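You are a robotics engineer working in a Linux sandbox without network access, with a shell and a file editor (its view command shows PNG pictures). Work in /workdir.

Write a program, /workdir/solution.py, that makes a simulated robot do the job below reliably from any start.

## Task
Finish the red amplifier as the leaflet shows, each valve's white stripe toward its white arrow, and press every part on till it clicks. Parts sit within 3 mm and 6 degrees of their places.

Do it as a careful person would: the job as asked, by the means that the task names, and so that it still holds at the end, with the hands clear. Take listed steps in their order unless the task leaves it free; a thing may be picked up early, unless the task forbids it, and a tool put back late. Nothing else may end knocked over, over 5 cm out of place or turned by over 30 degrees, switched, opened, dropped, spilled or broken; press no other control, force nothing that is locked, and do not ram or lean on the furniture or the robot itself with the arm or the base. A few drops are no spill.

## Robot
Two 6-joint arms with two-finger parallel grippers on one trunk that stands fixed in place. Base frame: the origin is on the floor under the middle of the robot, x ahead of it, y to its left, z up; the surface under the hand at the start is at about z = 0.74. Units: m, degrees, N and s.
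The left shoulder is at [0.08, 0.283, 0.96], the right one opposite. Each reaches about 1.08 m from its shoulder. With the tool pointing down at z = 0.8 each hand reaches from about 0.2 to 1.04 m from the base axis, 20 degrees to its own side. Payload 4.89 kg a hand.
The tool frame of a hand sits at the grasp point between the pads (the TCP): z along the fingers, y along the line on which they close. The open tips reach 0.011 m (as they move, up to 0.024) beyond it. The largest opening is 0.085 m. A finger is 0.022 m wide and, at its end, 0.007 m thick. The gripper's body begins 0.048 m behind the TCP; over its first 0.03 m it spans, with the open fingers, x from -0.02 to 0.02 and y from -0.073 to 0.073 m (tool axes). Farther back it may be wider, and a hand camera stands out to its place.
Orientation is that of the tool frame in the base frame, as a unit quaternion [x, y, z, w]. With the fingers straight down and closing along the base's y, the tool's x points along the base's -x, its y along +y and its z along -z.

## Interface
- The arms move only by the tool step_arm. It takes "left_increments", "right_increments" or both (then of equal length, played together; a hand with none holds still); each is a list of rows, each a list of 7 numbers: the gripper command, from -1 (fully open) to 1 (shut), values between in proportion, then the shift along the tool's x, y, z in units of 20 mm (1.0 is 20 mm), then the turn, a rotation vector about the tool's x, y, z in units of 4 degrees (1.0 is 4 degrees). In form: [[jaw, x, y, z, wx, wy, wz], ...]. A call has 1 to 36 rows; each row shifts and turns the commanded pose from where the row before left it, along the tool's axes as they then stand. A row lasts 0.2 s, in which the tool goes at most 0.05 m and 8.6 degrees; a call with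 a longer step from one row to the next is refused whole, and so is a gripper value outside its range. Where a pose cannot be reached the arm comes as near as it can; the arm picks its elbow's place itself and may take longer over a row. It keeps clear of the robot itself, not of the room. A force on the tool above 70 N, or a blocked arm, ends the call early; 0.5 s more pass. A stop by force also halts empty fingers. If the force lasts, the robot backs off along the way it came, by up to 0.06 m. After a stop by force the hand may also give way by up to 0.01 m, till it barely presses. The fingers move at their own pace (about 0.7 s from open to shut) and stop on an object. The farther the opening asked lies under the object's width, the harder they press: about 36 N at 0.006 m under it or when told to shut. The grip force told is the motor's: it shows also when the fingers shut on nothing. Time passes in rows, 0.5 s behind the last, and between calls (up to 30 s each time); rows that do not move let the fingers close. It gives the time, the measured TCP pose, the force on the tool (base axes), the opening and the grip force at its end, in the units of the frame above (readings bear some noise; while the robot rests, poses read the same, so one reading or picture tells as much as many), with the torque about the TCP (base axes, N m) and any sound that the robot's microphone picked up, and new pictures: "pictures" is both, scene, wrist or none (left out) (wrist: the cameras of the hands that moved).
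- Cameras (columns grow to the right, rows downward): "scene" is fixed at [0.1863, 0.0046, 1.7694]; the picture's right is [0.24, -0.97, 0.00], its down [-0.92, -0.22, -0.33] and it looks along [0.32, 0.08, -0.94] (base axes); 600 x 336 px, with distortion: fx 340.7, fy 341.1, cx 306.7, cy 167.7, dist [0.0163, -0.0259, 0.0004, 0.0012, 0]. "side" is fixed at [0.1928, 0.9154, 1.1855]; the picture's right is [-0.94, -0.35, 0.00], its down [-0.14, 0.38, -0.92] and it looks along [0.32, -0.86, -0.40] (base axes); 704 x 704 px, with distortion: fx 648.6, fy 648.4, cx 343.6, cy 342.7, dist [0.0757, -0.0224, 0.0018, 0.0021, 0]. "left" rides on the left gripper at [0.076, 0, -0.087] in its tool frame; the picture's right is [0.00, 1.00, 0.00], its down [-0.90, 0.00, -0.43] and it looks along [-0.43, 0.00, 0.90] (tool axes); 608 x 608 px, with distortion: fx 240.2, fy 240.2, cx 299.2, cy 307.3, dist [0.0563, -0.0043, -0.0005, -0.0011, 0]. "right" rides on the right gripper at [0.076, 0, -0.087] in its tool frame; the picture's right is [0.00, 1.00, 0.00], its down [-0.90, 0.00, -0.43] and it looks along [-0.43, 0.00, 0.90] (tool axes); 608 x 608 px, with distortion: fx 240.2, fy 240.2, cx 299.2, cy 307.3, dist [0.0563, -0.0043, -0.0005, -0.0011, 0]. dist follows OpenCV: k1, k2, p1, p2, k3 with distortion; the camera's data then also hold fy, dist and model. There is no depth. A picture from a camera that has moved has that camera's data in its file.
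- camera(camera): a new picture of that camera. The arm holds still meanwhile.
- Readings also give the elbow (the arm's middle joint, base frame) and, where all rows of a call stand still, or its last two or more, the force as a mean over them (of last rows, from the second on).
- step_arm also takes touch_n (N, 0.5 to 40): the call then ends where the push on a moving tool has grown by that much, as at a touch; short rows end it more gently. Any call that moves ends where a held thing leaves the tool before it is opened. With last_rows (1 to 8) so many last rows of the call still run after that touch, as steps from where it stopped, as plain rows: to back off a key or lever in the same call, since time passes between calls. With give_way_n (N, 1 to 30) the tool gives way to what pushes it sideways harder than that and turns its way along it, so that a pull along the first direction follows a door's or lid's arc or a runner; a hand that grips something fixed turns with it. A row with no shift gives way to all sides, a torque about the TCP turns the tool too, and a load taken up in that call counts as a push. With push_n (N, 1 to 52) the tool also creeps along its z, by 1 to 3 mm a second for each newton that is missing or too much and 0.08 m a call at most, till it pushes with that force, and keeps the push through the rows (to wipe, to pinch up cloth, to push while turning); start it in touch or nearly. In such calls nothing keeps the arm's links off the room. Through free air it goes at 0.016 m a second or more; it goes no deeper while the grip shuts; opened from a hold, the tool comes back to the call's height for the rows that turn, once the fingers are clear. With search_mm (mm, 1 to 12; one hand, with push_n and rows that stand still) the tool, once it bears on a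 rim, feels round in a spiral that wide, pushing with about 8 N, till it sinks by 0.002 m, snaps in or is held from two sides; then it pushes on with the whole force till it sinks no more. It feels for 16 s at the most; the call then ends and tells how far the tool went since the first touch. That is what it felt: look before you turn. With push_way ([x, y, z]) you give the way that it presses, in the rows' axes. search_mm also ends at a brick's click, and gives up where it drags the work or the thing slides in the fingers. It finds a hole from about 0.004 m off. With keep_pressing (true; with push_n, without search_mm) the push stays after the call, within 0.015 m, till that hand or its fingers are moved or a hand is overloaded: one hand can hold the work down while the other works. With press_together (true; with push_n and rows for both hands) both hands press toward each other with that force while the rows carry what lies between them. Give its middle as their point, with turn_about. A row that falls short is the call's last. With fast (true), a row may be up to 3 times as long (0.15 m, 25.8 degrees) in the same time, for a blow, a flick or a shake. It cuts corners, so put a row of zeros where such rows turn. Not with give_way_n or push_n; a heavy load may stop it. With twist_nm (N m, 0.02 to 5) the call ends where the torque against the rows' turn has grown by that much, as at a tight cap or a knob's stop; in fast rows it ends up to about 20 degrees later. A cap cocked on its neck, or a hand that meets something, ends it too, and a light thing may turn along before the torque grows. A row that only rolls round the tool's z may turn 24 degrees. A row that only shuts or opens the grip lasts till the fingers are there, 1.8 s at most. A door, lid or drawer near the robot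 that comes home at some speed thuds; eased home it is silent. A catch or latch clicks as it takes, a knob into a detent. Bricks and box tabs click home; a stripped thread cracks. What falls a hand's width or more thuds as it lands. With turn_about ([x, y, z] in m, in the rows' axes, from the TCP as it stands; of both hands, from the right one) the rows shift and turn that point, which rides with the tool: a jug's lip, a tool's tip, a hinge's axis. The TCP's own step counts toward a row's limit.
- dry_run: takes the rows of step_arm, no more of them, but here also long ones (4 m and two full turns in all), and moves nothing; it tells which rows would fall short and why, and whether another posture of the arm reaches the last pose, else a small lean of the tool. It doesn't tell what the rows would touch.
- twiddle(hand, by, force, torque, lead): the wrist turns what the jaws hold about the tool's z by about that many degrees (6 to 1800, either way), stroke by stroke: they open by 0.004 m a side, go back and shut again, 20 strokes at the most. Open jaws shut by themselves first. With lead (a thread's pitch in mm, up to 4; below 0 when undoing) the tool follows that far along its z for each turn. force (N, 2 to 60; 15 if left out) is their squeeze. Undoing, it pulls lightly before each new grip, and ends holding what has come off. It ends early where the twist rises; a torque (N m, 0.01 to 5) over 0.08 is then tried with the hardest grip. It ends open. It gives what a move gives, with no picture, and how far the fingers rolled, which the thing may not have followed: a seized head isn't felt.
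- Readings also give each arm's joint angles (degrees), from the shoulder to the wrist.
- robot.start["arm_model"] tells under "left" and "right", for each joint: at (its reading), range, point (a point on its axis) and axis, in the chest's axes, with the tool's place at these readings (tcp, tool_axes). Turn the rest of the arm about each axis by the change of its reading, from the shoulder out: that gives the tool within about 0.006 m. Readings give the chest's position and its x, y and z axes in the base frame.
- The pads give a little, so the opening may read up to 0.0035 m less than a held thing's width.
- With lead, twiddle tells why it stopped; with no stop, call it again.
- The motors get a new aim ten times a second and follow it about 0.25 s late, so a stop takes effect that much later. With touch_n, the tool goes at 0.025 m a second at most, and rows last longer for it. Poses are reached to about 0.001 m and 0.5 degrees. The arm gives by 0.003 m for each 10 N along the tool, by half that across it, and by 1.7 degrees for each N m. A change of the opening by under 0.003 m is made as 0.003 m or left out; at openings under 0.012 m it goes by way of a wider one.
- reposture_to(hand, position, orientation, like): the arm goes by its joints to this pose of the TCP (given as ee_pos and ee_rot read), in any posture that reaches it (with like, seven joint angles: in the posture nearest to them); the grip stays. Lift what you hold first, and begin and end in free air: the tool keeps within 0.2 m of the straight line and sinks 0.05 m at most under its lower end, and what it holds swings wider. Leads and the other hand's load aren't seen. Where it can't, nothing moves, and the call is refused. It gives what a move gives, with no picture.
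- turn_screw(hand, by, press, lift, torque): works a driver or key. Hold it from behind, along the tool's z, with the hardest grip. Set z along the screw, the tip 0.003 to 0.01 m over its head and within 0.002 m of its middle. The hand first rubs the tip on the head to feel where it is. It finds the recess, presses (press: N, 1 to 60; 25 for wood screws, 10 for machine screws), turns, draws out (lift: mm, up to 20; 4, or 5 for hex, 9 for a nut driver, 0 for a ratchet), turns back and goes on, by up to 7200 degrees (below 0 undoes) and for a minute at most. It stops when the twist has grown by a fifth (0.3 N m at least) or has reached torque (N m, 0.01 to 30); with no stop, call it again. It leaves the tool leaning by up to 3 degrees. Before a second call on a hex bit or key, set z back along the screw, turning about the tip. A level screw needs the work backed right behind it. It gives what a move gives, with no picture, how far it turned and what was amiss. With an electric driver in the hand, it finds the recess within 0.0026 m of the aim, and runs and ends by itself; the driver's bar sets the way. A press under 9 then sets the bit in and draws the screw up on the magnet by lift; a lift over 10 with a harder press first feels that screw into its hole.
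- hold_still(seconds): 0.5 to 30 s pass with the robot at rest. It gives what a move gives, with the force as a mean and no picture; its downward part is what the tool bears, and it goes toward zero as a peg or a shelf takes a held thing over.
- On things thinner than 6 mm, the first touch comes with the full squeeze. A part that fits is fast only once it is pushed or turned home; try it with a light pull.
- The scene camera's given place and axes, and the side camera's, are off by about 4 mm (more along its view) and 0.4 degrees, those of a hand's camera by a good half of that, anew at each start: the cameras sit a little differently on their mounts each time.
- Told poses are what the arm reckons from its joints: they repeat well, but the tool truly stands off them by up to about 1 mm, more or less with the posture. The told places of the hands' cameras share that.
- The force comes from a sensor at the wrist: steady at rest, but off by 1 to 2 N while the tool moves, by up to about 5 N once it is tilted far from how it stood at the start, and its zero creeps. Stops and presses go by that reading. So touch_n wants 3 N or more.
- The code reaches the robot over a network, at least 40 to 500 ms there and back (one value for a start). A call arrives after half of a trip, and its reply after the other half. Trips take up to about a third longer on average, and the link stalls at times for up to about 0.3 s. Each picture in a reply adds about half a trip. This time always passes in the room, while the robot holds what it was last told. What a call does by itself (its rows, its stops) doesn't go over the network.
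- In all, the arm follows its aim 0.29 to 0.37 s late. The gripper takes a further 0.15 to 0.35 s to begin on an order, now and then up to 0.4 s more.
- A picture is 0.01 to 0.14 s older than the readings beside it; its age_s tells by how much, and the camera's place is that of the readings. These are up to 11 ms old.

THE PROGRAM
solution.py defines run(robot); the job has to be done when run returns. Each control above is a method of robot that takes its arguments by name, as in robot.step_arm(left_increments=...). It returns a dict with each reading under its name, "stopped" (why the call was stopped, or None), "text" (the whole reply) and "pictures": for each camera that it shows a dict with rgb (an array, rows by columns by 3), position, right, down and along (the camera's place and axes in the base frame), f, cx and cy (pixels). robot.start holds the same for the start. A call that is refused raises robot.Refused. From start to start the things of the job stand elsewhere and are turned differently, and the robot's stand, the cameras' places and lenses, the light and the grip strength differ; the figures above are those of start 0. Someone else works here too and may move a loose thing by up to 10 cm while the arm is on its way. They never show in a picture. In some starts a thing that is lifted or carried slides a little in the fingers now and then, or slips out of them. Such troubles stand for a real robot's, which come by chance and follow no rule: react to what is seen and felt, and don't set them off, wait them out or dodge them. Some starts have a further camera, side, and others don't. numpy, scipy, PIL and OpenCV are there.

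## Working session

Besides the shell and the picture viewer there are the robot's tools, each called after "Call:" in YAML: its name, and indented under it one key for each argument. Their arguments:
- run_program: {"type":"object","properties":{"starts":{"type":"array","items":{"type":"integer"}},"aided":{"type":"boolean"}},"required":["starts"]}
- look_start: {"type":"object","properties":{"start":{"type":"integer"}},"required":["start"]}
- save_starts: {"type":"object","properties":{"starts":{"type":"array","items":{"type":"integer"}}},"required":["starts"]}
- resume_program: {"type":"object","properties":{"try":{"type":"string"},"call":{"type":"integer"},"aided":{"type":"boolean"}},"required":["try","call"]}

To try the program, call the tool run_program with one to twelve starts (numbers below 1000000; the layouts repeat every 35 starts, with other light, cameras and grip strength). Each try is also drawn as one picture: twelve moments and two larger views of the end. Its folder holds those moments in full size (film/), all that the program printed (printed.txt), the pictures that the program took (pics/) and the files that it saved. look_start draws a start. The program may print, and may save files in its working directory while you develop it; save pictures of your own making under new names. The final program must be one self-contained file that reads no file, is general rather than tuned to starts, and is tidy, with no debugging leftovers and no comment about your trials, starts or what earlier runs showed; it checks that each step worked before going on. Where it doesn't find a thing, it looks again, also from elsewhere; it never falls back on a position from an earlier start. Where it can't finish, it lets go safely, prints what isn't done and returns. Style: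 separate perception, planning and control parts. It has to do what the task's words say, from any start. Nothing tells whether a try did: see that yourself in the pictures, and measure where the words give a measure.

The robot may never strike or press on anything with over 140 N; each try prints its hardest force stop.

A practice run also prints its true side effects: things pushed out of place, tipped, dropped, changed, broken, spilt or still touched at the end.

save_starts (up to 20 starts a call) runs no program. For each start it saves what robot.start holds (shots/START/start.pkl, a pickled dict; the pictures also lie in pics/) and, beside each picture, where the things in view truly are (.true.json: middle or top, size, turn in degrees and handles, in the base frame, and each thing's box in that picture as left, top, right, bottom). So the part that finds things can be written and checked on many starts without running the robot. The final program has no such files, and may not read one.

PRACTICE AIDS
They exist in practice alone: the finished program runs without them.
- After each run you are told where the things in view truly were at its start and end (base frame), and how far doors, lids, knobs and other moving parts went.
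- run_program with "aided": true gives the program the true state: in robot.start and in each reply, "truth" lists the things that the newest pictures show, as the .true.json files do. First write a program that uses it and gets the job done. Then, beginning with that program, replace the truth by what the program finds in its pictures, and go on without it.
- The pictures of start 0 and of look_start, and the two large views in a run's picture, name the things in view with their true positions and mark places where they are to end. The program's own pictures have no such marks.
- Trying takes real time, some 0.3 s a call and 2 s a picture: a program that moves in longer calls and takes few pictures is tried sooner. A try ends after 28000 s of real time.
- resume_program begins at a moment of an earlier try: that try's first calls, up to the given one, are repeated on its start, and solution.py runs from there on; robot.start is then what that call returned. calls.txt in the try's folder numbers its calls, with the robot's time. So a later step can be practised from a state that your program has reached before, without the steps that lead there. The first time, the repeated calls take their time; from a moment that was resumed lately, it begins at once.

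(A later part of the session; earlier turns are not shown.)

```bash
cd /workdir/dev; grep -n "feel 30\|feel 36" ../runs/03[3-7]*/log.txt | cut -c1-220 | head -70; grep -n "feel 30" x3.py; sed -n 1,60p x3.py
```

```text
../runs/033_start10/log.txt:15:      feel 30.0 True [-0.2  0.7 12.4] [-0.  0.  0.]
../runs/033_start10/log.txt:30:      feel 30.0 True [ 0.4 -0.3 12.3] [-1. -1.  0.]
../runs/033_start10/log.txt:43:      feel 30.0 True [ 1.1 -1.2 13.3] [ 0. -1.  0.]
../runs/033_start10/log.txt:56:      feel 30.0 False [0.5 0.1 7.2] [-4. -5. 20.]
../runs/033_start10/log.txt:67:      feel 30.0 False [1.4 0.4 6.9] [-2. -0. 18.]
../runs/033_start10/log.txt:69:      feel 36 True [-0.2  0.3 17.9] [-1. -1.  2.]
../runs/033_start10/log.txt:78:      feel 30.0 False [-1.6  2.   4.2] [ -4. -11.  20.]
../runs/033_start10/log.txt:92:      feel 30.0 False [1.2 0.9 6.9] [-2. -1. 18.]
../runs/033_start10/log.txt:104:      feel 30.0 False [ 1.  -0.2  7.6] [ 0. -1. 19.]
../runs/033_start10/log.txt:115:      feel 30.0 False [ 0.8  0.4 11.6] [-1. -2. 24.]
../runs/033_start10/log.txt:124:      feel 30.0 False [ 0.7  0.9 10.2] [-2. -1. 22.]
../runs/033_start12/log.txt:24:      feel 30.0 False [ 0.5  0.3 12.3] [-3. -5. 28.]
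../runs/033_start12/log.txt:38:      feel 30.0 False [ 0.9  0.1 12.4] [-2. -6. 27.]
../runs/033_start12/log.txt:53:      feel 30.0 True [ 0.2  0.2 12.8] [ 1. -1.  2.]
../runs/033_start12/log.txt:65:      feel 30.0 False [-0.2 -0.  10.7] [-3. -5. 24.]
../runs/033_start12/log.txt:76:      feel 30.0 False [ 0.5  0.8 10.2] [-2. -3. 22.]
../runs/033_start12/log.txt:78:      feel 36 True [ 0.3 -0.  17.5] [ 0. -2.  2.]
../runs/033_start12/log.txt:86:      feel 30.0 False [-0.1  0.4  7.3] [ 0. -3. 19.]
../runs/033_start12/log.txt:98:      feel 30.0 False [0.5 0.1 8. ] [-2. -4. 19.]
../runs/033_start12/log.txt:137:      feel 30.0 False [0.5 0.2 8.8] [-2. -1. 18.]
../runs/033_start12/log.txt:148:      feel 30.0 False [-0.  -0.3  9.7] [-3. -9. 24.]
../runs/033_start12/log.txt:157:      feel 30.0 False [ 1.1  0.8 10.4] [-2. -4. 23.]
../runs/033_start13/log.txt:15:      feel 30.0 False [ 0.6 -0.1 11.7] [-4.  5. 21.]
../runs/033_start13/log.txt:28:      feel 30.0 False [ 0.3 -0.2 12.9] [-5.  4. 22.]
../runs/033_start13/log.txt:41:      feel 30.0 False [ 1.1  0.1 13.2] [ 1.  6. 24.]
../runs/033_start13/log.txt:52:      feel 30.0 False [ 0.5 -0.3  8.8] [-2. -4. 18.]
../runs/033_start13/log.txt:54:      feel 36 True [ 0.4 -0.4 18.2] [-1. -1.  2.]
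../runs/033_start13/log.txt:73:      feel 30.0 False [ 0.6 -0.7 14. ] [-6. -6. 26.]
../runs/033_start13/log.txt:86:      feel 30.0 False [0.8 0.6 9.6] [-4.  0. 21.]
../runs/033_start13/log.txt:98:      feel 30.0 False [0.5 0.4 9.8] [-5. -0. 18.]
../runs/033_start13/log.txt:109:      feel 30.0 False [ 0.3  0.1 11.1] [-3. -2. 22.]
../runs/033_start13/log.txt:118:      feel 30.0 False [ 1.2  0.9 10. ] [-1.  2. 19.]
../runs/033_start2/log.txt:17:      feel 30.0 True [-0.7  0.1 11.8] [-0.  1.  0.]
../runs/033_start2/log.txt:30:      feel 30.0 True [ 0.6  1.4 13.1] [ 0. -1.  1.]
../runs/033_start2/log.txt:48:      feel 30.0 True [ 0.1 -0.5 12.5] [-1. -0.  0.]
../runs/033_start2/log.txt:60:      feel 30.0 True [-0.5  0.2 14.1] [-1. -0.  1.]
../runs/033_start2/log.txt:72:      feel 30.0 True [ 0.   0.3 11.2] [-1. -0.  1.]
../runs/033_start2/log.txt:85:      feel 30.0 True [ 0.7  0.9 14.1] [ 3.  4. -0.]
../runs/033_start2/log.txt:97:      feel 30.0 False [-0.   0.9  7.7] [-5. -2. 21.]
../runs/033_start2/log.txt:122:      feel 30.0 False [ 0.1  0.1 10.1] [-5. -1. 27.]
../runs/033_start2/log.txt:131:      feel 30.0 False [ 1.3 -0.1 10.1] [-4. -5. 24.]
../runs/033_start33/log.txt:22:      feel 30.0 False [ 0.2  0.  12.1] [-6. -6. 26.]
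../runs/033_start33/log.txt:34:      feel 30.0 True [ 0.2 -0.3 12.6] [-0. -1.  1.]
../runs/033_start33/log.txt:49:      feel 30.0 False [-0.5 -0.3 12.3] [-6. -3. 24.]
../runs/033_start33/log.txt:61:      feel 30.0 False [0.6 0.4 7.7] [-2. -1. 18.]
../runs/033_start33/log.txt:74:      feel 30.0 False [0.5 1.8 8.5] [-0.  2. 19.]
../runs/033_start33/log.txt:91:      feel 30.0 False [ 0.2 -0.2 12.6] [-6. -4. 27.]
../runs/033_start33/log.txt:104:      feel 30.0 False [-0.4  0.1  9.8] [-6. -5. 27.]
../runs/033_start33/log.txt:115:      feel 30.0 False [-0.5 -0.2 10. ] [-10.  -7.  24.]
../runs/033_start33/log.txt:124:      feel 30.0 False [1.1 0.4 9.5] [-2. -4. 21.]
../runs/033_start7/log.txt:21:      feel 30.0 True [-0.3  0.4 12.3] [0. 1. 0.]
../runs/033_start7/log.txt:35:      feel 30.0 True [ 0.1  0.5 13.8] [1. 0. 0.]
../runs/033_start7/log.txt:49:      feel 30.0 False [ 0.1  0.3 12.4] [-2. -4. 26.]
../runs/033_start7/log.txt:61:      feel 30.0 True [-0.9 -0.5 11.9] [-0. -0.  0.]
../runs/033_start7/log.txt:73:      feel 30.0 True [-0.5 -0.1 14.6] [1. 0. 1.]
../runs/033_start7/log.txt:75:      feel 36 True [ 0.8  0.7 17.9] [ 0. -1.  1.]
../runs/033_start7/log.txt:83:      feel 30.0 False [-0.3  0.3 11.3] [-6. -3. 24.]
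../runs/033_start7/log.txt:96:      feel 30.0 True [ 1.3 -0.3 11.6] [ 6.  2. -1.]
../runs/033_start7/log.txt:108:      feel 30.0 False [0.3 0.6 9.4] [-5.  1. 22.]
../runs/033_start7/log.txt:119:      feel 30.0 True [-0.7  1.3 20.8] [-0.  3. -0.]
../runs/033_start7/log.txt:121:      feel 36 True [-0.6 -0.1 17.6] [-2.  0.  4.]
../runs/033_start7/log.txt:131:      feel 30.0 False [ 0.4  0.8 11.5] [-4. -2. 23.]
../runs/035_start14/log.txt:22:      feel 30.0 False [ 0.1  0.  12.1] [-7. -4. 27.]
../runs/035_start14/log.txt:34:      feel 30.0 True [-0.1  0.1 13. ] [-0. -0.  2.]
../runs/035_start14/log.txt:53:      feel 30.0 False [-0.2  0.5 13.4] [-8. -0. 29.]
../runs/035_start14/log.txt:65:      feel 30.0 False [ 0.5  0.6 10.2] [-4. -3. 22.]
../runs/035_start14/log.txt:76:      feel 30.0 False [0.7 0.  8.2] [-1. -2. 21.]
../runs/035_start14/log.txt:78:      feel 36 True [ 0.6  0.4 18.5] [-2.  0.  4.]
../runs/035_start14/log.txt:86:      feel 30.0 False [-0.1  0.2  9.9] [-4. -0. 18.]
../runs/035_start14/log.txt:98:      feel 30.0 False [ 0.2 -0.3 11.9] [-5. -3. 25.]

import time, traceback
TRUTH={}; NPIC=[0]; NCALL=[0]; REC=[]; CLOCK=[0]
TN={'short valve':'short valve','tall valve':'tall valve','short shield':'short valve shield','tall shield':'tall valve shield','volume knob':'volume knob','tone knob':'tone knob','jack adapter':'jack adapter','amplifier':'headphone amplifier'}
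SEATED={}; ODD=set()
def seated(seen):
    A=seen.get('headphone amplifier') or TRUTH.get('headphone amplifier')
    if not A: return
    A=A[0]; amp=Pose(np.array([*A['centre'][:2],TABLE]),turn(UP,float(A['yaw'])))
    for s in STEPS:
        for t in seen.get(TN[s.part.shape.name],[]):
            e=(amp.local(np.array(t['centre']))-s.part.centre)*1000
            if np.linalg.norm(e)<8: SEATED[s.name]='%.0f,%.0f,%.0f'%tuple(e)+(' yaw%+.0f'%wrap(t['yaw']-A['yaw']) if s.part.shape in VALVES else '')
class Spy:
    def __init__(s,r): s.r=r; s.start=r.start; s.Refused=r.Refused
    def __getattr__(s,k):
        def f(**kw):
            NCALL[0]+=1; x=getattr(s.r,k)(**kw); CLOCK[0]=x.get('time_s') or CLOCK[0]
            if k=='camera':
                NPIC[0]+=1; seen={}
                for t in x.get('truth') or []: seen.setdefault(t['name'],[]).append(t)
                TRUTH.update(seen); seated(seen)
            if k=='step_arm':
                for l in x['text'].splitlines():
                    if not l.startswith(('time_s','left_','right_','chest','stop','truth','heard','left joints','right joints')) and l[:40] not in ODD: ODD.add(l[:40]); print('      ?? call',NCALL[0],l[:200])
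            if k=='step_arm' and (x.get('heard') or x['stopped'] and kw.get('touch_n',12)>6 and 'search_mm' not in kw): print('      ! call',NCALL[0],x.get('heard'),(x['stopped'] or '')[:130])
            return x
        return f
def tr(p):
    T=TRUTH.get(TN[p.shape.name])
    if not T: return ''
    t=min(T,key=lambda t:np.linalg.norm(t['centre']-p.centre)); e=(p.centre-t['centre'])*1000
    if p.shape is AMPLIFIER: return 'err %s %.1f'%(e[:2].round(1),wrap(bearing_of(p.rotation[:,0])-t['yaw']))
    return 'err %s tilt %s yaw %s'%(e.round(1),t['tilt'],t['yaw'])
def ds(x):
    if isinstance(x,Thing): return '%s %s %s %.2f'%(x.shape.name,(x.centre*1000).round(1),x.axis.round(2),x.score)
    if isinstance(x,Arm): return x.hand
    if isinstance(x,Grasp): return 'grasp w%.0f o%.0f m%.1f %s axis %s'%(x.width*1000,x.opening*1000,x.merit,'firm' if x.firm else 'LOOSE',x.pose.axis.round(2))
    if isinstance(x,(Seat,Shape)): return x.name
    return str(x)
def hook(cls,name,after):
    f=getattr(cls,name)
    def g(self,*a,**k):
        c=NCALL[0]; r=f(self,*a,**k); print('  [%d-%d p%d t%.0f] %s'%(c,NCALL[0],NPIC[0],CLOCK[0],name),after(self,r,*a)); return r
    setattr(cls,name,g)
hook(Job,'map_table',lambda j,r:' '.join('%.2f'%t.score for t in j.bench.fixtures[:2]+j.bench.boards)+' wall %.3f '%(0.5+j.bench.wall.distance(np.array([.5,0,.8])))+tr(j.bench.amplifier))
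hook(Job,'calibrate',lambda j,r,a:'%s %s %s'%(a.hand,(a.mount*[1e3,1e3,1e3,57,57,57]).round(1),tr(j.bench.amplifier)))
hook(Job,'search',lambda j,r,s:'%s %d '%(s.name,j.effort-1)+' | '.join('%s %.2f'%(p.shape.name,p.score) for p in j.bench.parts))
hook(Job,'look_closely',lambda j,r,a,g:'%s %s %s'%(a.hand,ds(r) if r else 'NOT '+ds(g),tr(r or g)))
hook(Job,'pick',lambda j,r,a,p:'%s %s width %.1f'%(a.hand,ds(r),a.width*1000))
hook(Job,'put_down',lambda j,r,a:ds(j.bench.laid))
hook(Job,'hand_over',lambda j,r,a:'%s %s'%(ds(r),r and ds(r.held)))
hook(Job,'inspect',lambda j,r,a:'%s %s x%.0f %s'%(a.hand,ds(a.held),bearing_of(a.held.rotation[:,0]),tr(a.pose@a.held)))
hook(Job,'check_amplifier',lambda j,r,a,v,d:'%s %.2f %s'%(r,j.bench.amplifier.score,tr(j.bench.amplifier)))
hook(Job,'follow_amplifier',lambda j,r,a:tr(j.bench.amplifier))
hook(Arm,'tug',lambda a,r:r)
hook(Job,'fit',lambda j,r,a,s:'%s %s'%(r,s.name))
hook(Job,'recover',lambda j,r:'')
_feel=Arm.feel
def feel(s,goal,force=4.0,step=0.004):
```

```bash
cd /workdir/dev; cmp ../solution.py final_v1.py && echo same
```

```text
same
```

Call:
run_program:
  starts: [315,324,325,326,327,328]

```text
start 315: the program ran to its end; ended at 1622 s after 898 calls; force stops 0; side effects: none; picture: runs/050_start315/film.png
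truly, at the start (base frame, m): headphone amplifier middle [0.414, -0.003, 0.784], turned 76.0 degrees; short valve middle [0.23, 0.256, 0.751], turned 0.0 degrees; tall valve middle [0.366, 0.146, 0.751], turned -90.0 degrees; tall valve middle [0.432, 0.346, 0.75], turned -7.0 degrees; short valve shield middle [0.594, 0.305, 0.756], turned -162.0 degrees; tall valve shield middle [0.36, 0.475, 0.756], turned 89.0 degrees; tall valve shield middle [0.498, 0.214, 0.77], turned -178.0 degrees; volume knob middle [0.44, -0.249, 0.759], turned -54.0 degrees; tone knob middle [0.525, -0.157, 0.752], turned 85.0 degrees; jack adapter middle [0.475, -0.205, 0.779], turned -90.0 degrees; recorder case middle [0.485, 0.61, 0.749], turned -90.0 degrees; amplifier leaflet middle [0.699, 0.11, 0.873], turned -95.0 degrees; recorder foot joint middle [0.33, 0.53, 0.762], turned -90.0 degrees; knob board middle [0.405, -0.205, 0.761], turned -90.0 degrees; valve board middle [0.405, 0.255, 0.747], turned -90.0 degrees; recorder head joint middle [0.33, 0.647, 0.763], turned -90.0 degrees
truly, at the end (base frame, m): headphone amplifier middle [0.414, -0.003, 0.784], turned 76.0 degrees; short valve middle [0.407, -0.001, 0.801], turned 73.0 degrees; tall valve middle [0.392, -0.063, 0.812], turned 74.0 degrees; tall valve middle [0.423, 0.061, 0.812], turned 76.0 degrees; short valve shield middle [0.407, -0.001, 0.808], turned 154.0 degrees; tall valve shield middle [0.392, -0.063, 0.819], turned -89.0 degrees; tall valve shield middle [0.423, 0.061, 0.819], turned -104.0 degrees; volume knob middle [0.448, -0.077, 0.794], turned 16.0 degrees; tone knob middle [0.463, -0.015, 0.794], turned 42.0 degrees; jack adapter middle [0.479, 0.047, 0.782], turned 149.0 degrees; recorder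 foot joint middle [0.33, 0.53, 0.762], turned -90.0 degrees; recorder case middle [0.485, 0.61, 0.749], turned -90.0 degrees; recorder head joint middle [0.33, 0.647, 0.763], turned -90.0 degrees; recorder middle joint middle [0.267, 0.605, 0.76], turned -90.0 degrees; recorder rest middle [0.3, 0.605, 0.746], turned -90.0 degrees; valve board middle [0.405, 0.255, 0.747], turned -90.0 degrees
The short valve is fitted.
The left tall valve is fitted.
The right tall valve is fitted.
The short shield is fitted.
The right tall shield is fitted.
The left tall shield is fitted.
The volume knob is fitted.
The tone knob is fitted.
The jack adapter is fitted.

start 324: the program ran to its end; ended at 1976 s after 1012 calls; force stops 0; side effects: none; picture: runs/050_start324/film.png
truly, at the start (base frame, m): headphone amplifier middle [0.399, -0.058, 0.784], turned 8.0 degrees; short valve middle [0.378, 0.287, 0.75], turned 4.0 degrees; tall valve middle [0.334, 0.238, 0.75], turned -80.0 degrees; tall valve middle [0.578, 0.214, 0.75], turned 75.0 degrees; short valve shield middle [0.439, 0.144, 0.77], turned 16.0 degrees; tall valve shield middle [0.372, 0.146, 0.77], turned 79.0 degrees; tall valve shield middle [0.497, 0.387, 0.756], turned -98.0 degrees; volume knob middle [0.546, -0.275, 0.757], turned 121.0 degrees; tone knob middle [0.394, -0.279, 0.759], turned 59.0 degrees; jack adapter middle [0.498, -0.245, 0.779], turned -71.0 degrees; amplifier leaflet middle [0.72, -0.089, 0.873], turned -82.0 degrees; knob board middle [0.432, -0.267, 0.761], turned -71.0 degrees; recorder case middle [0.535, 0.56, 0.749], turned -90.0 degrees; recorder foot joint middle [0.38, 0.48, 0.762], turned -90.0 degrees; valve board middle [0.455, 0.205,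 0.747], turned -90.0 degrees
truly, at the end (base frame, m): headphone amplifier middle [0.399, -0.058, 0.784], turned 8.0 degrees; short valve middle [0.398, -0.051, 0.801], turned 7.0 degrees; tall valve middle [0.335, -0.06, 0.812], turned 8.0 degrees; tall valve middle [0.461, -0.042, 0.812], turned 8.0 degrees; short valve shield middle [0.398, -0.051, 0.808], turned -112.0 degrees; tall valve shield middle [0.335, -0.06, 0.819], turned -126.0 degrees; tall valve shield middle [0.461, -0.042, 0.819], turned 143.0 degrees; volume knob middle [0.343, -0.118, 0.794], turned -22.0 degrees; tone knob middle [0.406, -0.109, 0.794], turned 173.0 degrees; jack adapter middle [0.47, -0.1, 0.782], turned -79.0 degrees; recorder foot joint middle [0.38, 0.48, 0.762], turned -90.0 degrees; recorder head joint middle [0.38, 0.597, 0.763], turned -90.0 degrees; recorder middle joint middle [0.317, 0.555, 0.76], turned -90.0 degrees; recorder rest middle [0.35, 0.555, 0.746], turned -90.0 degrees; recorder case middle [0.535, 0.56, 0.749], turned -90.0 degrees; knob board middle [0.432, -0.267, 0.761], turned -71.0 degrees
The short valve is fitted.
The left tall valve is fitted.
The right tall valve is fitted.
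The short shield is fitted.
The left tall shield is fitted.
Setback: the tall shield slipped out of the left hand.
The right tall shield is fitted.
The volume knob is fitted.
The tone knob is fitted.
The jack adapter is fitted.

start 325: the program ran to its end; ended at 1323 s after 834 calls; force stops 0; side effects: none; picture: runs/050_start325/film.png
truly, at the start (base frame, m): headphone amplifier middle [0.428, -0.074, 0.784], turned 104.0 degrees; short valve middle [0.441, 0.194, 0.771], turned -91.0 degrees; tall valve middle [0.371, 0.195, 0.782], turned -91.0 degrees; tall valve middle [0.58, 0.144, 0.75], turned 83.0 degrees; short valve shield middle [0.515, 0.2, 0.77], turned 46.0 degrees; tall valve shield middle [0.437, 0.143, 0.77], turned 73.0 degrees; tall valve shield middle [0.363, 0.121, 0.77], turned 62.0 degrees; volume knob middle [0.377, -0.342, 0.759], turned -77.0 degrees; tone knob middle [0.374, -0.268, 0.759], turned -59.0 degrees; jack adapter middle [0.459, -0.286, 0.779], turned -85.0 degrees; amplifier leaflet middle [0.739, -0.103, 0.873], turned -96.0 degrees; knob board middle [0.389, -0.292, 0.761], turned -85.0 degrees; recorder case middle [0.535, 0.51, 0.749], turned -90.0 degrees; valve board middle [0.441, 0.159, 0.747], turned -91.0 degrees; recorder foot joint middle [0.38, 0.43, 0.762], turned -90.0 degrees
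truly, at the end (base frame, m): headphone amplifier middle [0.428, -0.074, 0.784], turned 104.0 degrees; short valve middle [0.421, -0.075, 0.801], turned 103.0 degrees; tall valve middle [0.406, -0.013, 0.812], turned 104.0 degrees; tall valve middle [0.436, -0.138, 0.812], turned 104.0 degrees; short valve shield middle [0.421, -0.075, 0.808], turned -167.0 degrees; tall valve shield middle [0.436, -0.138, 0.819], turned 45.0 degrees; tall valve shield middle [0.406, -0.013, 0.819], turned 74.0 degrees; volume knob middle [0.492, -0.124, 0.794], turned -76.0 degrees; tone knob middle [0.477, -0.062, 0.794], turned 148.0 degrees; jack adapter middle [0.463, 0.0, 0.782], turned -64.0 degrees; recorder foot joint middle [0.38, 0.43, 0.762], turned -90.0 degrees; recorder head joint middle [0.38, 0.547, 0.763], turned -90.0 degrees; recorder middle joint middle [0.317, 0.505, 0.76], turned -90.0 degrees; recorder rest middle [0.35, 0.505, 0.746], turned -90.0 degrees; recorder case middle [0.535, 0.51, 0.749], turned -90.0 degrees; knob board middle [0.389, -0.292, 0.761], turned -85.0 degrees
The short valve is fitted.
The left tall valve is fitted.
The right tall valve is fitted.
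The short shield is fitted.
Setback: the left hand missed the tall shield.
The left tall shield is fitted.
The right tall shield is fitted.
Setback: the volume knob slipped out of the right hand.
The volume knob is fitted.
The tone knob is fitted.
The jack adapter is fitted.

start 326: the program ran to its end; ended at 1313 s after 801 calls; force stops 0; side effects: none; picture: runs/050_start326/film.png
truly, at the start (base frame, m): headphone amplifier middle [0.386, -0.083, 0.784], turned -107.0 degrees; short valve middle [0.409, 0.182, 0.771], turned -90.0 degrees; tall valve middle [0.339, 0.182, 0.782], turned -90.0 degrees; tall valve middle [0.295, 0.071, 0.75], turned -151.0 degrees; short valve shield middle [0.39, 0.108, 0.77], turned 61.0 degrees; tall valve shield middle [0.477, 0.191, 0.77], turned -32.0 degrees; tall valve shield middle [0.479, 0.115, 0.79], turned -90.0 degrees; volume knob middle [0.303, -0.356, 0.759], turned -125.0 degrees; tone knob middle [0.322, -0.267, 0.759], turned 100.0 degrees; jack adapter middle [0.432, -0.3, 0.779], turned -91.0 degrees; amplifier leaflet middle [0.63, 0.021, 0.873], turned -90.0 degrees; valve board middle [0.409, 0.147, 0.747], turned -90.0 degrees; knob board middle [0.362, -0.299, 0.761], turned -91.0 degrees; recorder case middle [0.485, 0.51, 0.749], turned -90.0 degrees
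truly, at the end (base frame, m): headphone amplifier middle [0.386, -0.083, 0.784], turned -107.0 degrees; short valve middle [0.393, -0.085, 0.801], turned -109.0 degrees; tall valve middle [0.412, -0.024, 0.812], turned -106.0 degrees; tall valve middle [0.374, -0.146, 0.812], turned -107.0 degrees; short valve shield middle [0.393, -0.085, 0.808], turned 72.0 degrees; tall valve shield middle [0.412, -0.024, 0.819], turned 29.0 degrees; tall valve shield middle [0.374, -0.146, 0.819], turned -110.0 degrees; volume knob middle [0.356, -0.007, 0.794], turned -107.0 degrees; tone knob middle [0.338, -0.068, 0.794], turned 150.0 degrees; jack adapter middle [0.319, -0.129, 0.782], turned 145.0 degrees; recorder foot joint middle [0.33, 0.43, 0.762], turned -90.0 degrees; recorder head joint middle [0.33, 0.547, 0.763], turned -90.0 degrees; recorder case middle [0.485, 0.51, 0.749], turned -90.0 degrees; recorder middle joint middle [0.267, 0.505, 0.76], turned -90.0 degrees; recorder rest middle [0.3, 0.505, 0.746], turned -90.0 degrees; knob board middle [0.362, -0.299, 0.761], turned -91.0 degrees
The short valve is fitted.
The left tall valve is fitted.
The right tall valve is fitted.
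The short shield is fitted.
The left tall shield is fitted.
The right tall shield is fitted.
The volume knob is fitted.
The tone knob is fitted.
The jack adapter is fitted.

start 327: the program ran to its end; ended at 1824 s after 1023 calls; force stops 0; side effects: none; picture: runs/050_start327/film.png
truly, at the start (base frame, m): headphone amplifier middle [0.462, 0.039, 0.784], turned 169.0 degrees; short valve middle [0.396, 0.222, 0.75], turned -168.0 degrees; tall valve middle [0.577, 0.153, 0.75], turned 10.0 degrees; tall valve middle [0.383, 0.295, 0.75], turned -175.0 degrees; short valve shield middle [0.456, 0.335, 0.77], turned -92.0 degrees; tall valve shield middle [0.641, 0.357, 0.756], turned 3.0 degrees; tall valve shield middle [0.562, 0.332, 0.77], turned -116.0 degrees; volume knob middle [0.491, -0.143, 0.755], turned -96.0 degrees; tone knob middle [0.482, -0.24, 0.759], turned -179.0 degrees; jack adapter middle [0.59, -0.231, 0.779], turned -99.0 degrees; amplifier leaflet middle [0.797, -0.02, 0.873], turned -101.0 degrees; valve board middle [0.517, 0.283, 0.747], turned -79.0 degrees; knob board middle [0.521, -0.22, 0.761], turned -99.0 degrees; recorder case middle [0.585, 0.61, 0.749], turned -90.0 degrees; recorder foot joint middle [0.43, 0.53, 0.762], turned -90.0 degrees; recorder head joint middle [0.43, 0.647, 0.763], turned -90.0 degrees
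truly, at the end (base frame, m): headphone amplifier middle [0.462, 0.039, 0.784], turned 169.0 degrees; short valve middle [0.461, 0.032, 0.801], turned 169.0 degrees; tall valve middle [0.524, 0.02, 0.812], turned 168.0 degrees; tall valve middle [0.398, 0.044, 0.812], turned 169.0 degrees; short valve shield middle [0.461, 0.032, 0.808], turned 79.0 degrees; tall valve shield middle [0.524, 0.02, 0.819], turned -116.0 degrees; tall valve shield middle [0.398, 0.044, 0.819], turned 19.0 degrees; volume knob middle [0.535, 0.077, 0.794], turned 80.0 degrees; tone knob middle [0.472, 0.089, 0.794], turned 94.0 degrees; jack adapter middle [0.409, 0.101, 0.782], turned 167.0 degrees; recorder foot joint middle [0.43, 0.53, 0.762], turned -90.0 degrees; recorder middle joint middle [0.367, 0.605, 0.76], turned -90.0 degrees; recorder head joint middle [0.43, 0.647, 0.763], turned -90.0 degrees; recorder rest middle [0.4, 0.605, 0.746], turned -90.0 degrees; recorder case middle [0.585, 0.61, 0.749], turned -90.0 degrees; valve board middle [0.517, 0.283, 0.747], turned -79.0 degrees
The short valve is fitted.
The left tall valve is fitted.
The right tall valve is fitted.
The short shield is fitted.
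The right tall shield is fitted.
Setback: the tall shield slipped out of the left hand.
The left tall shield is fitted.
The volume knob is fitted.
The tone knob is fitted.
The jack adapter is fitted.

start 328: the program ran to its end; ended at 1543 s after 854 calls; force stops 0; side effects: none; picture: runs/050_start328/film.png
truly, at the start (base frame, m): headphone amplifier middle [0.714, -0.125, 0.784], turned -146.0 degrees; short valve middle [0.829, 0.134, 0.771], turned -143.0 degrees; tall valve middle [0.787, 0.19, 0.782], turned -143.0 degrees; tall valve middle [0.871, 0.078, 0.782], turned -143.0 degrees; short valve shield middle [0.807, 0.057, 0.77], turned 163.0 degrees; tall valve shield middle [0.706, 0.134, 0.77], turned 47.0 degrees; tall valve shield middle [0.895, 0.273, 0.756], turned -147.0 degrees; volume knob middle [0.44, -0.22, 0.759], turned 141.0 degrees; tone knob middle [0.451, -0.136, 0.759], turned -44.0 degrees; jack adapter middle [0.502, -0.213, 0.779], turned -129.0 degrees; knob board middle [0.447, -0.169, 0.761], turned -129.0 degrees; amplifier leaflet middle [0.874, -0.324, 0.873], turned -144.0 degrees; valve board middle [0.801, 0.113, 0.747], turned -143.0 degrees
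truly, at the end (base frame, m): headphone amplifier middle [0.714, -0.125, 0.784], turned -146.0 degrees; short valve middle [0.718, -0.131, 0.801], turned -146.0 degrees; tall valve middle [0.665, -0.167, 0.812], turned -147.0 degrees; tall valve middle [0.771, -0.095, 0.812], turned -147.0 degrees; short valve shield middle [0.718, -0.131, 0.808], turned -146.0 degrees; tall valve shield middle [0.771, -0.095, 0.819], turned -146.0 degrees; tall valve shield middle [0.665, -0.167, 0.819], turned 34.0 degrees; volume knob middle [0.738, -0.047, 0.794], turned 171.0 degrees; tone knob middle [0.685, -0.083, 0.794], turned -42.0 degrees; jack adapter middle [0.633, -0.119, 0.782], turned -178.0 degrees
The short valve is fitted.
The left tall valve is fitted.
The right tall valve is fitted.
The short shield is fitted.
The right tall shield is fitted.
The left tall shield is fitted.
The volume knob is fitted.
The tone knob is fitted.
The jack adapter is fitted.
```

```bash
cd /workdir/runs; for r in 050_start324 050_start327 042_start211 050_start325; do echo == $r; cat $r/printed.txt | tr '\n' '|' | cut -c1-600; echo; ls $r/pics | grep png | sed 's/.png//; s/_left/L/; s/_right/R/' | tr '\n' ' '; echo; done
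```

```text
== 050_start324
The short valve is fitted.|The left tall valve is fitted.|The right tall valve is fitted.|The short shield is fitted.|The left tall shield is fitted.|Setback: the tall shield slipped out of the left hand.|The right tall shield is fitted.|The volume knob is fitted.|The tone knob is fitted.|The jack adapter is fitted.|

000L 000R 000_scene 000_side 006L 009L 015R 019R 026L 030L 033L 040R 043R 047R 053L 057L 063R 066R 073L 076L 080L 083L 088L 092L 095L 1009L 1011L 1013L 1015L 1016R 1021R 1024R 1038R 1041R 1045R 1062R 1065R 121L 125L 128L 150R 153R 155R 157R 186L 188L 191L 193L 198R 202R 215R 218R 239R 242R 262L 265L 268L 291L 295L 298L 319R 321R 324R 326R 353L 355L 357L 359L 365R 368R 379R 382R 402R 405R 424L 427L 432L 454L 457L 460L 481R 484R 486R 488R 515L 517L 519L 521L 526R 529R 540R 544R 562L 565L 568L 589R 591R 593R 595R 622L 624L 626L 628L 634R 637R 650L 653L 656L 677R 679R 681R 683R 710L 712L 714L 716L 721R 724R 740L 743L 746L 766L 769L 776R 779R 784L 787L 790L 793L 797L 800L 803L 823R 825R 827R 829R 856L 858L 860L 862L 867R 870R 889R 892R 895R 898R 903R 906R 909R 930R 933R 936R 956L 958L 960L 962L 963R 968R 971R 983R 986R 990R 
== 050_start327
The short valve is fitted.|The left tall valve is fitted.|The right tall valve is fitted.|The short shield is fitted.|The right tall shield is fitted.|Setback: the tall shield slipped out of the left hand.|The left tall shield is fitted.|The volume knob is fitted.|The tone knob is fitted.|The jack adapter is fitted.|

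000L 000R 000_scene 000_side 006L 009L 015R 019R 025L 029L 032L 039R 042R 046R 052L 056L 062R 065R 071L 075L 078L 082L 087L 091L 094L 1018L 1020L 1022L 1024L 1025R 1030R 1033R 1046R 1050R 1054R 1071R 1074R 117R 120R 122R 124R 154L 156L 158L 161L 167R 170R 182R 186R 206R 210R 232L 235L 238L 260R 262R 265R 267R 295L 297L 299L 301L 307R 310R 321R 325R 344L 347L 350L 370R 373R 375R 377R 404L 406L 408L 410L 416R 419R 430R 433R 453R 456R 475L 478L 481L 486L 489L 492L 497L 500L 503L 507L 510L 513L 516L 520L 523L 526L 547R 549R 551R 554R 580L 582L 584L 587L 592R 595R 610L 614L 617L 637R 640R 642R 644R 670L 672L 674L 676L 682R 685R 716L 718L 720L 722L 727R 730R 746L 750L 753L 774L 777L 783R 786R 792L 795L 798L 801L 805L 808L 811L 831R 833R 835R 837R 863L 865L 867L 869L 875R 878R 892R 895R 898R 901R 905R 908R 911R 937R 940R 943R 963L 965L 967L 969L 970R 975R 978R 992R 995R 998R 
== 042_start211
The short valve is fitted.|The left tall valve is fitted.|The right tall valve is fitted.|The short shield is fitted.|The left tall shield is fitted.|Setback: the tall shield slipped out of the left hand.|The right tall shield is fitted.|The volume knob is fitted.|The tone knob is fitted.|The jack adapter is fitted.|

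000L 000R 000_scene 000_side 005L 009L 015R 019R 026L 029L 033L 040R 043R 047R 054L 057L 063R 067R 074L 077L 081L 084L 089L 093L 096L 1008L 1011L 1013L 1015L 1016R 1021R 1024R 1038R 1041R 1044R 1064L 1066L 1068L 1070L 1071R 1076R 1079R 1092R 1095R 1099R 1115R 1118R 121L 124L 127L 153L 156L 159L 181R 183R 185R 187R 215L 217L 219L 222L 228R 232R 243R 247R 267L 270L 273L 297L 300L 303L 325R 327R 329R 331R 358L 360L 362L 364L 370R 373R 384R 388R 407R 411R 430R 434R 452L 455L 459L 482L 485L 488L 513L 517L 520L 542L 545L 548L 568R 571R 573R 575R 601L 603L 605L 607L 613R 616R 627R 630R 648L 652L 655L 675R 677R 680R 682R 708L 710L 712L 714L 719R 722R 735L 739L 743L 765R 767R 769R 771R 797L 799L 801L 803L 808R 812R 827L 830L 833L 854L 857L 863R 866R 871L 874L 877L 880L 884L 887L 890L 910R 912R 914R 916R 942L 944L 946L 948L 953R 957R 970R 973R 976R 979R 983R 986R 989R 
== 050_start325
The short valve is fitted.|The left tall valve is fitted.|The right tall valve is fitted.|The short shield is fitted.|Setback: the left hand missed the tall shield.|The left tall shield is fitted.|The right tall shield is fitted.|Setback: the volume knob slipped out of the right hand.|The volume knob is fitted.|The tone knob is fitted.|The jack adapter is fitted.|

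000L 000R 000_scene 000_side 005L 009L 015R 019R 025L 029L 032L 038R 042R 045R 051L 055L 060R 064R 070L 074L 077L 081L 086L 090L 093L 118R 120R 122R 125R 131L 134L 144L 149L 169L 173L 177L 199R 201R 203R 205R 233L 235L 238L 240L 245R 249R 260R 264R 280L 283L 287L 309R 311R 313R 315R 321L 324L 334L 337L 354L 358L 361L 381R 383R 385R 388R 415L 417L 419L 421L 426R 429R 445L 448L 451L 472L 475L 482R 485R 490L 493L 496L 499L 504L 507L 510L 530R 532R 534R 536R 563L 565L 567L 569L 574R 577R 593L 596L 599L 620R 622R 624R 626R 653L 655L 657L 659L 664R 667R 681R 684R 687R 690R 694R 697R 700R 722L 725L 731R 734R 737R 740R 743R 746R 749R 752R 756R 772L 774L 776L 778L 779R 784R 787R 802R 805R 808R 826L 828L 831L 833L 834R 839R 842R 855R 858R 862R 878R 881R 
```

```bash
cd /workdir/dev; cat mont.py; cat src/32_grasp.py
```

```text
import sys,cv2,numpy as np
# usage: mont.py out cols scale crop(x0,y0,x1,y1 or -) files...
out,cols,sc,crop=sys.argv[1],int(sys.argv[2]),float(sys.argv[3]),sys.argv[4]
ims=[]
for f in sys.argv[5:]:
    im=cv2.imread(f)
    if crop!='-':
        x0,y0,x1,y1=map(int,crop.split(',')); im=im[y0:y1,x0:x1]
    im=cv2.resize(im,None,fx=sc,fy=sc,interpolation=cv2.INTER_CUBIC if sc>1 else cv2.INTER_AREA)
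    if ims and im.shape!=ims[0].shape: im=cv2.resize(im,ims[0].shape[1::-1])
    cv2.putText(im,f.split('/')[-1][:-4],(3,12),0,0.45,(0,255,255),1)
    ims.append(im)
while len(ims)%cols: ims.append(ims[0]*0)
cv2.imwrite(out,np.vstack([np.hstack(ims[i:i+cols]) for i in range(0,len(ims),cols)]))

@dataclass
class Grasp:
    pose: Pose
    width: float
    opening: float
    merit: float
    firm: bool    # fit for working on the part; else it only serves to lay the part out in the open


def top_grip(shape):
    """How far down from its head a part is best gripped, and how far at the least."""
    best, least = {SHORT_VALVE: (18, 17), TALL_VALVE: (32, 20), SHORT_SHIELD: (22, 14), TALL_SHIELD: (30, 14),
                   JACK: (16, 11)}.get(shape, (13, 8))
    return best * MM, least * MM


def tool_on(spin, pitch, along, depth, width):
    """Tool poses in a round part's frame. Pitch 0 comes from the head, 90 from the side that spin names.

    The fingers' middle line meets the part's axis at `along`, and their tips end `depth` past that point.
    """
    z, y = -direction(spin, pitch), direction(np.add(spin, 90))
    centre = np.multiply.outer(along, UP) + z * np.asarray(depth - tip_reach(width))[..., None]
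    return Pose(centre, frame(z, np.cross(y, z)))


def end_grasps(shape, end):
    """Grasps of a standing part by the end that is up (1 for the head): poses, width, worths and firmness."""
    best, least = top_grip(shape)
    if end < 0:
        best, least = np.clip(shape.length - least - 2 * MM, 7 * MM, 0.03), 7 * MM
    spin, lean, depth = np.array(list(product(range(0, 360, 15), (0, 14, -14, 27, -27), np.linspace(least, best, 4)))).T
    poses = tool_on(spin, 90 - 90 * end + lean, end * (shape.length - depth) / 2, depth / 2, 2 * shape.radius)
    return poses, 2 * shape.radius, 6 * depth / best - (lean != 0) * (3 + 0.05 * np.abs(lean)), lean == 0


def second_grips(held):
    """How a second hand can grip a part from its head, across the fingers of the first.

    Return the part turned so that its x axis points to the first hand, the grip's depth, and the tool's poses.
    """
    shape, (best, least) = held.shape, top_grip(held.shape)
    part = Pose(held.centre, frame(held.axis, np.cross([0, np.copysign(1, held.axis[0]), 0], held.axis)))
    fingers = finger_balls(2 * shape.radius)
    points, radii = part.local(fingers[:, :3]), fingers[:, 3]
    in_the_way = (np.abs(points[:, 0]) < shape.radius + 0.02) & (np.abs(points[:, 1]) - radii < 17.5 * MM)
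    depth = min(best, shape.length / 2 - np.max((points[:, 2] + radii)[in_the_way], initial=-1) - 2 * MM)
    grips = part @ tool_on(np.array([90, -90]), 0, np.full(2, shape.length / 2), depth, 2 * shape.radius)
    balls, body = gripper_balls(2 * shape.radius + 0.02), Balls(Pose(np.zeros(3), np.eye(3)), BODY_BALLS)
    gaps = np.min(body.distance(grips.at(balls[:, :3])) - balls[:, 3], axis=-1)
    return part, depth, grips[(gaps > 0) & (depth > least - 2 * MM)]


@lru_cache
def side_grasps(shape):
    """Grasps across a lying part. A firm one is deep and leaves the head free for the other hand."""
    h, (best, least) = shape.length / 2, top_grip(shape)
    rows, foot, width = [], -h + 7 * MM * (shape in VALVES), 2 * shape.radius
    frees = [*np.linspace(least, min(best + 0.012, shape.length - 9 * MM), 5) + 2 * MM, least / 2, -2 * MM, -7 * MM]
    depths = np.unique(np.minimum(np.arange(1, 15, 2.6) * MM, shape.radius - 2 * MM))
    for pitch, depth, free, roll in product((90, 72, 108, 125), depths, frees, (0.0, 180.0)):
        sine, slant = np.sin(np.radians(pitch)), abs(np.tan(np.radians(pitch - 90)))
        along = h - free - 11 * MM / sine - slant * (depth if pitch > 90 else shape.radius + 8 * MM)
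        touch = min(along + 11 * MM / sine, h) - max(along - 11 * MM / sine, foot)
        if touch > min(12 * MM, 0.35 * shape.length):
            held = tool_on(0, pitch, along, depth, width).rolled(roll).inverse() @ Thing(shape, np.zeros(3), np.eye(3))
            _, second, grips = second_grips(held)
            firm = depth > 2.5 * MM and second > least - 0.5 * MM and len(grips.centre) > 0
            worth = (0.4 * (min(depth / MM, 6) + depth / MM) + 0.1 * touch / MM - 0.03 * abs(pitch - 90)
                     - 0.02 * abs(along / MM) + (2 * second / best if firm else -3))
            rows += [(spin, pitch, roll, along, depth, firm, worth - 0.02 * abs(spin))
                     for spin in (0, 10, -10, 18, -18, 25, -25, 31, -31)]
    spin, pitch, roll, along, depth, firm, worth = np.array(rows).T
    return tool_on(spin, pitch, along, depth, width).rolled(roll), width, worth, firm > 0


def length_grasps(shape):
    """Grasps of a lying part by its two ends, for where something close beside it bars the fingers."""
    spin, roll, aside, depth = np.array(list(product(range(-36, 37, 12), (90, 270), range(-6, 7, 2), (8, 6, 4)))).T
    poses = tool_on(spin, 90, 0 * depth, depth * MM, shape.length).rolled(roll)
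    worth = 0.6 * np.minimum(depth, 6) - 0.02 * np.abs(spin) - 0.15 * np.abs(aside)
    return poses.shifted(poses.rotation[:, :, 0] * aside[:, None] * MM), shape.length, worth, depth < 0


def plan_grasps(hand, part, fixtures, parts, tried=(), give=0.0):
    """Grasps of a part that keep clear of everything else, or within `give` of clear; the best come first.

    Those that are like one that was tried count for less.
    """
    fixtures, near, parts = ([thing for thing in things if thing is not part and thing.distance(part.centre) < span]
                             for things, span in ((fixtures, 0.5), (fixtures, 0.12), (parts, 0.12)))
    if abs(part.axis[2]) > 0.65:
        kinds = [end_grasps(part.shape, np.sign(part.axis[2]))]
    else:
        kinds = [side_grasps(part.shape), length_grasps(part.shape)]
    grasps = []
    for inner, width, worth, firm in kinds:
        poses = Pose(part.centre, frame(part.axis, UP + MM * ASKEW)) @ inner
        reach = np.minimum(reach_margin(hand, poses), reach_margin(hand, poses.ahead(-0.06)))
        body = np.minimum(room(poses, BODY_BALLS, fixtures + parts) - 2 * MM, arm_room(hand, poses, fixtures)) + give
        worth = worth + 0.1 * np.minimum(reach, 15) - 0.02 * angle_between(poses.axis, -UP)
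        for old in tried:
            worth -= 4 * np.exp(-np.sum(((poses.centre - old.centre) / 0.006) ** 2, 1)
                                - np.sum((poses.rotation - old.rotation) ** 2, (1, 2)) / 0.15)
        usable = (reach > 0) & (body > 0)
        poses, worth, firm = poses[usable], worth[usable], firm[usable]

        def finger_room(opening, back):
            balls, way = finger_balls(opening), poses.ahead(-back)
            return np.minimum(room(way, balls, near), room(way, balls, parts) + 0.7 * MM) + give

        shut = np.minimum(finger_room(width, 0), body[usable])
        for opening in np.minimum(width + np.array([16, 11, 7]) * MM, FULLY_OPEN):
            gap = np.min([shut] + [finger_room(opening, back) for back in (0, 0.012, 0.03)], axis=0) / MM
            merit = worth + 1.5 * np.minimum(gap, 2) + 0.3 * np.minimum(gap, 6) + 0.15 * (opening - width) / MM
            grasps += [Grasp(poses[i], width, opening, merit[i], firm[i]) for i in np.flatnonzero(gap > 0.2)]
    return sorted(grasps, key=lambda grasp: -grasp.merit)[:40]
```

```bash
cd /workdir/runs; f(){ awk -v a=$2 -v b=$3 'NR>=a && NR<=b' $1/calls.txt | awk '{d=$2-p; p=$2; printf "%s:%s(%.1f) ", $1,$4,d} END{print ""}'; }; f 050_start324 700 740; echo;  f 050_start327 710 750; echo; f 042_start211 785 830; cd ../dev; r=../runs; python mont.py /tmp/m.png 3 1.4 150,150,450,450 $r/050_start324/pics/{740,743,746}_left.png $r/050_start327/pics/{746,750,753}_left.png $r/042_start211/pics/{827,830,833}_left.png
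```

```text
700:step_arm(1367.3) 701:dry_run(0.4) 702:step_arm(7.7) 703:dry_run(0.4) 704:step_arm(3.1) 705:step_arm(2.0) 706:dry_run(0.4) 707:step_arm(3.5) 708:camera(0.4) 709:dry_run(0.6) 710:step_arm(2.9) 711:camera(0.4) 712:step_arm(2.1) 713:dry_run(0.4) 714:step_arm(2.3) 715:dry_run(0.4) 716:step_arm(2.8) 717:camera(0.4) 718:dry_run(0.5) 719:step_arm(2.2) 720:camera(0.3) 721:dry_run(4.7) 722:step_arm(2.2) 723:dry_run(0.3) 724:step_arm(3.6) 725:camera(0.3) 726:dry_run(1.0) 727:step_arm(2.3) 728:camera(0.4) 729:dry_run(0.9) 730:step_arm(1.8) 731:camera(0.3) 732:dry_run(1.0) 733:step_arm(1.5) 734:camera(0.4) 735:dry_run(7.3) 736:step_arm(1.3) 737:step_arm(4.4) 738:camera(0.4) 739:dry_run(0.9) 740:step_arm(4.3) 

710:step_arm(1252.5) 711:dry_run(0.3) 712:step_arm(1.7) 713:step_arm(3.9) 714:step_arm(2.1) 715:dry_run(0.3) 716:step_arm(3.5) 717:camera(0.2) 718:dry_run(0.5) 719:step_arm(2.9) 720:camera(0.2) 721:step_arm(2.7) 722:dry_run(0.2) 723:step_arm(2.1) 724:dry_run(0.3) 725:step_arm(3.5) 726:camera(0.3) 727:dry_run(0.3) 728:step_arm(3.0) 729:camera(0.2) 730:dry_run(4.8) 731:step_arm(2.1) 732:dry_run(0.2) 733:step_arm(3.2) 734:camera(0.2) 735:dry_run(0.8) 736:step_arm(2.3) 737:camera(0.3) 738:dry_run(0.7) 739:step_arm(1.8) 740:camera(0.2) 741:dry_run(0.8) 742:step_arm(2.3) 743:camera(0.3) 744:dry_run(8.4) 745:step_arm(1.5) 746:step_arm(4.3) 747:camera(0.2) 748:dry_run(0.7) 749:step_arm(5.1) 750:camera(0.3) 

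785:step_arm(1673.2) 786:step_arm(1.1) 787:step_arm(1.7) 788:step_arm(1.3) 789:dry_run(0.4) 790:step_arm(9.4) 791:dry_run(0.4) 792:step_arm(3.5) 793:step_arm(2.0) 794:dry_run(0.4) 795:step_arm(3.5) 796:camera(0.3) 797:dry_run(0.6) 798:step_arm(3.0) 799:camera(0.3) 800:step_arm(2.1) 801:dry_run(0.4) 802:step_arm(2.1) 803:dry_run(0.4) 804:step_arm(2.9) 805:camera(0.3) 806:dry_run(0.5) 807:step_arm(2.1) 808:camera(0.3) 809:dry_run(5.9) 810:step_arm(2.2) 811:dry_run(0.4) 812:step_arm(2.5) 813:camera(0.3) 814:dry_run(0.9) 815:step_arm(2.6) 816:camera(0.3) 817:dry_run(1.0) 818:step_arm(1.7) 819:camera(0.3) 820:dry_run(1.0) 821:step_arm(1.7) 822:camera(0.3) 823:dry_run(8.9) 824:step_arm(1.7) 825:step_arm(4.3) 826:camera(0.3) 827:dry_run(0.9) 828:step_arm(4.3) 829:camera(0.3) 830:dry_run(1.0) 
```

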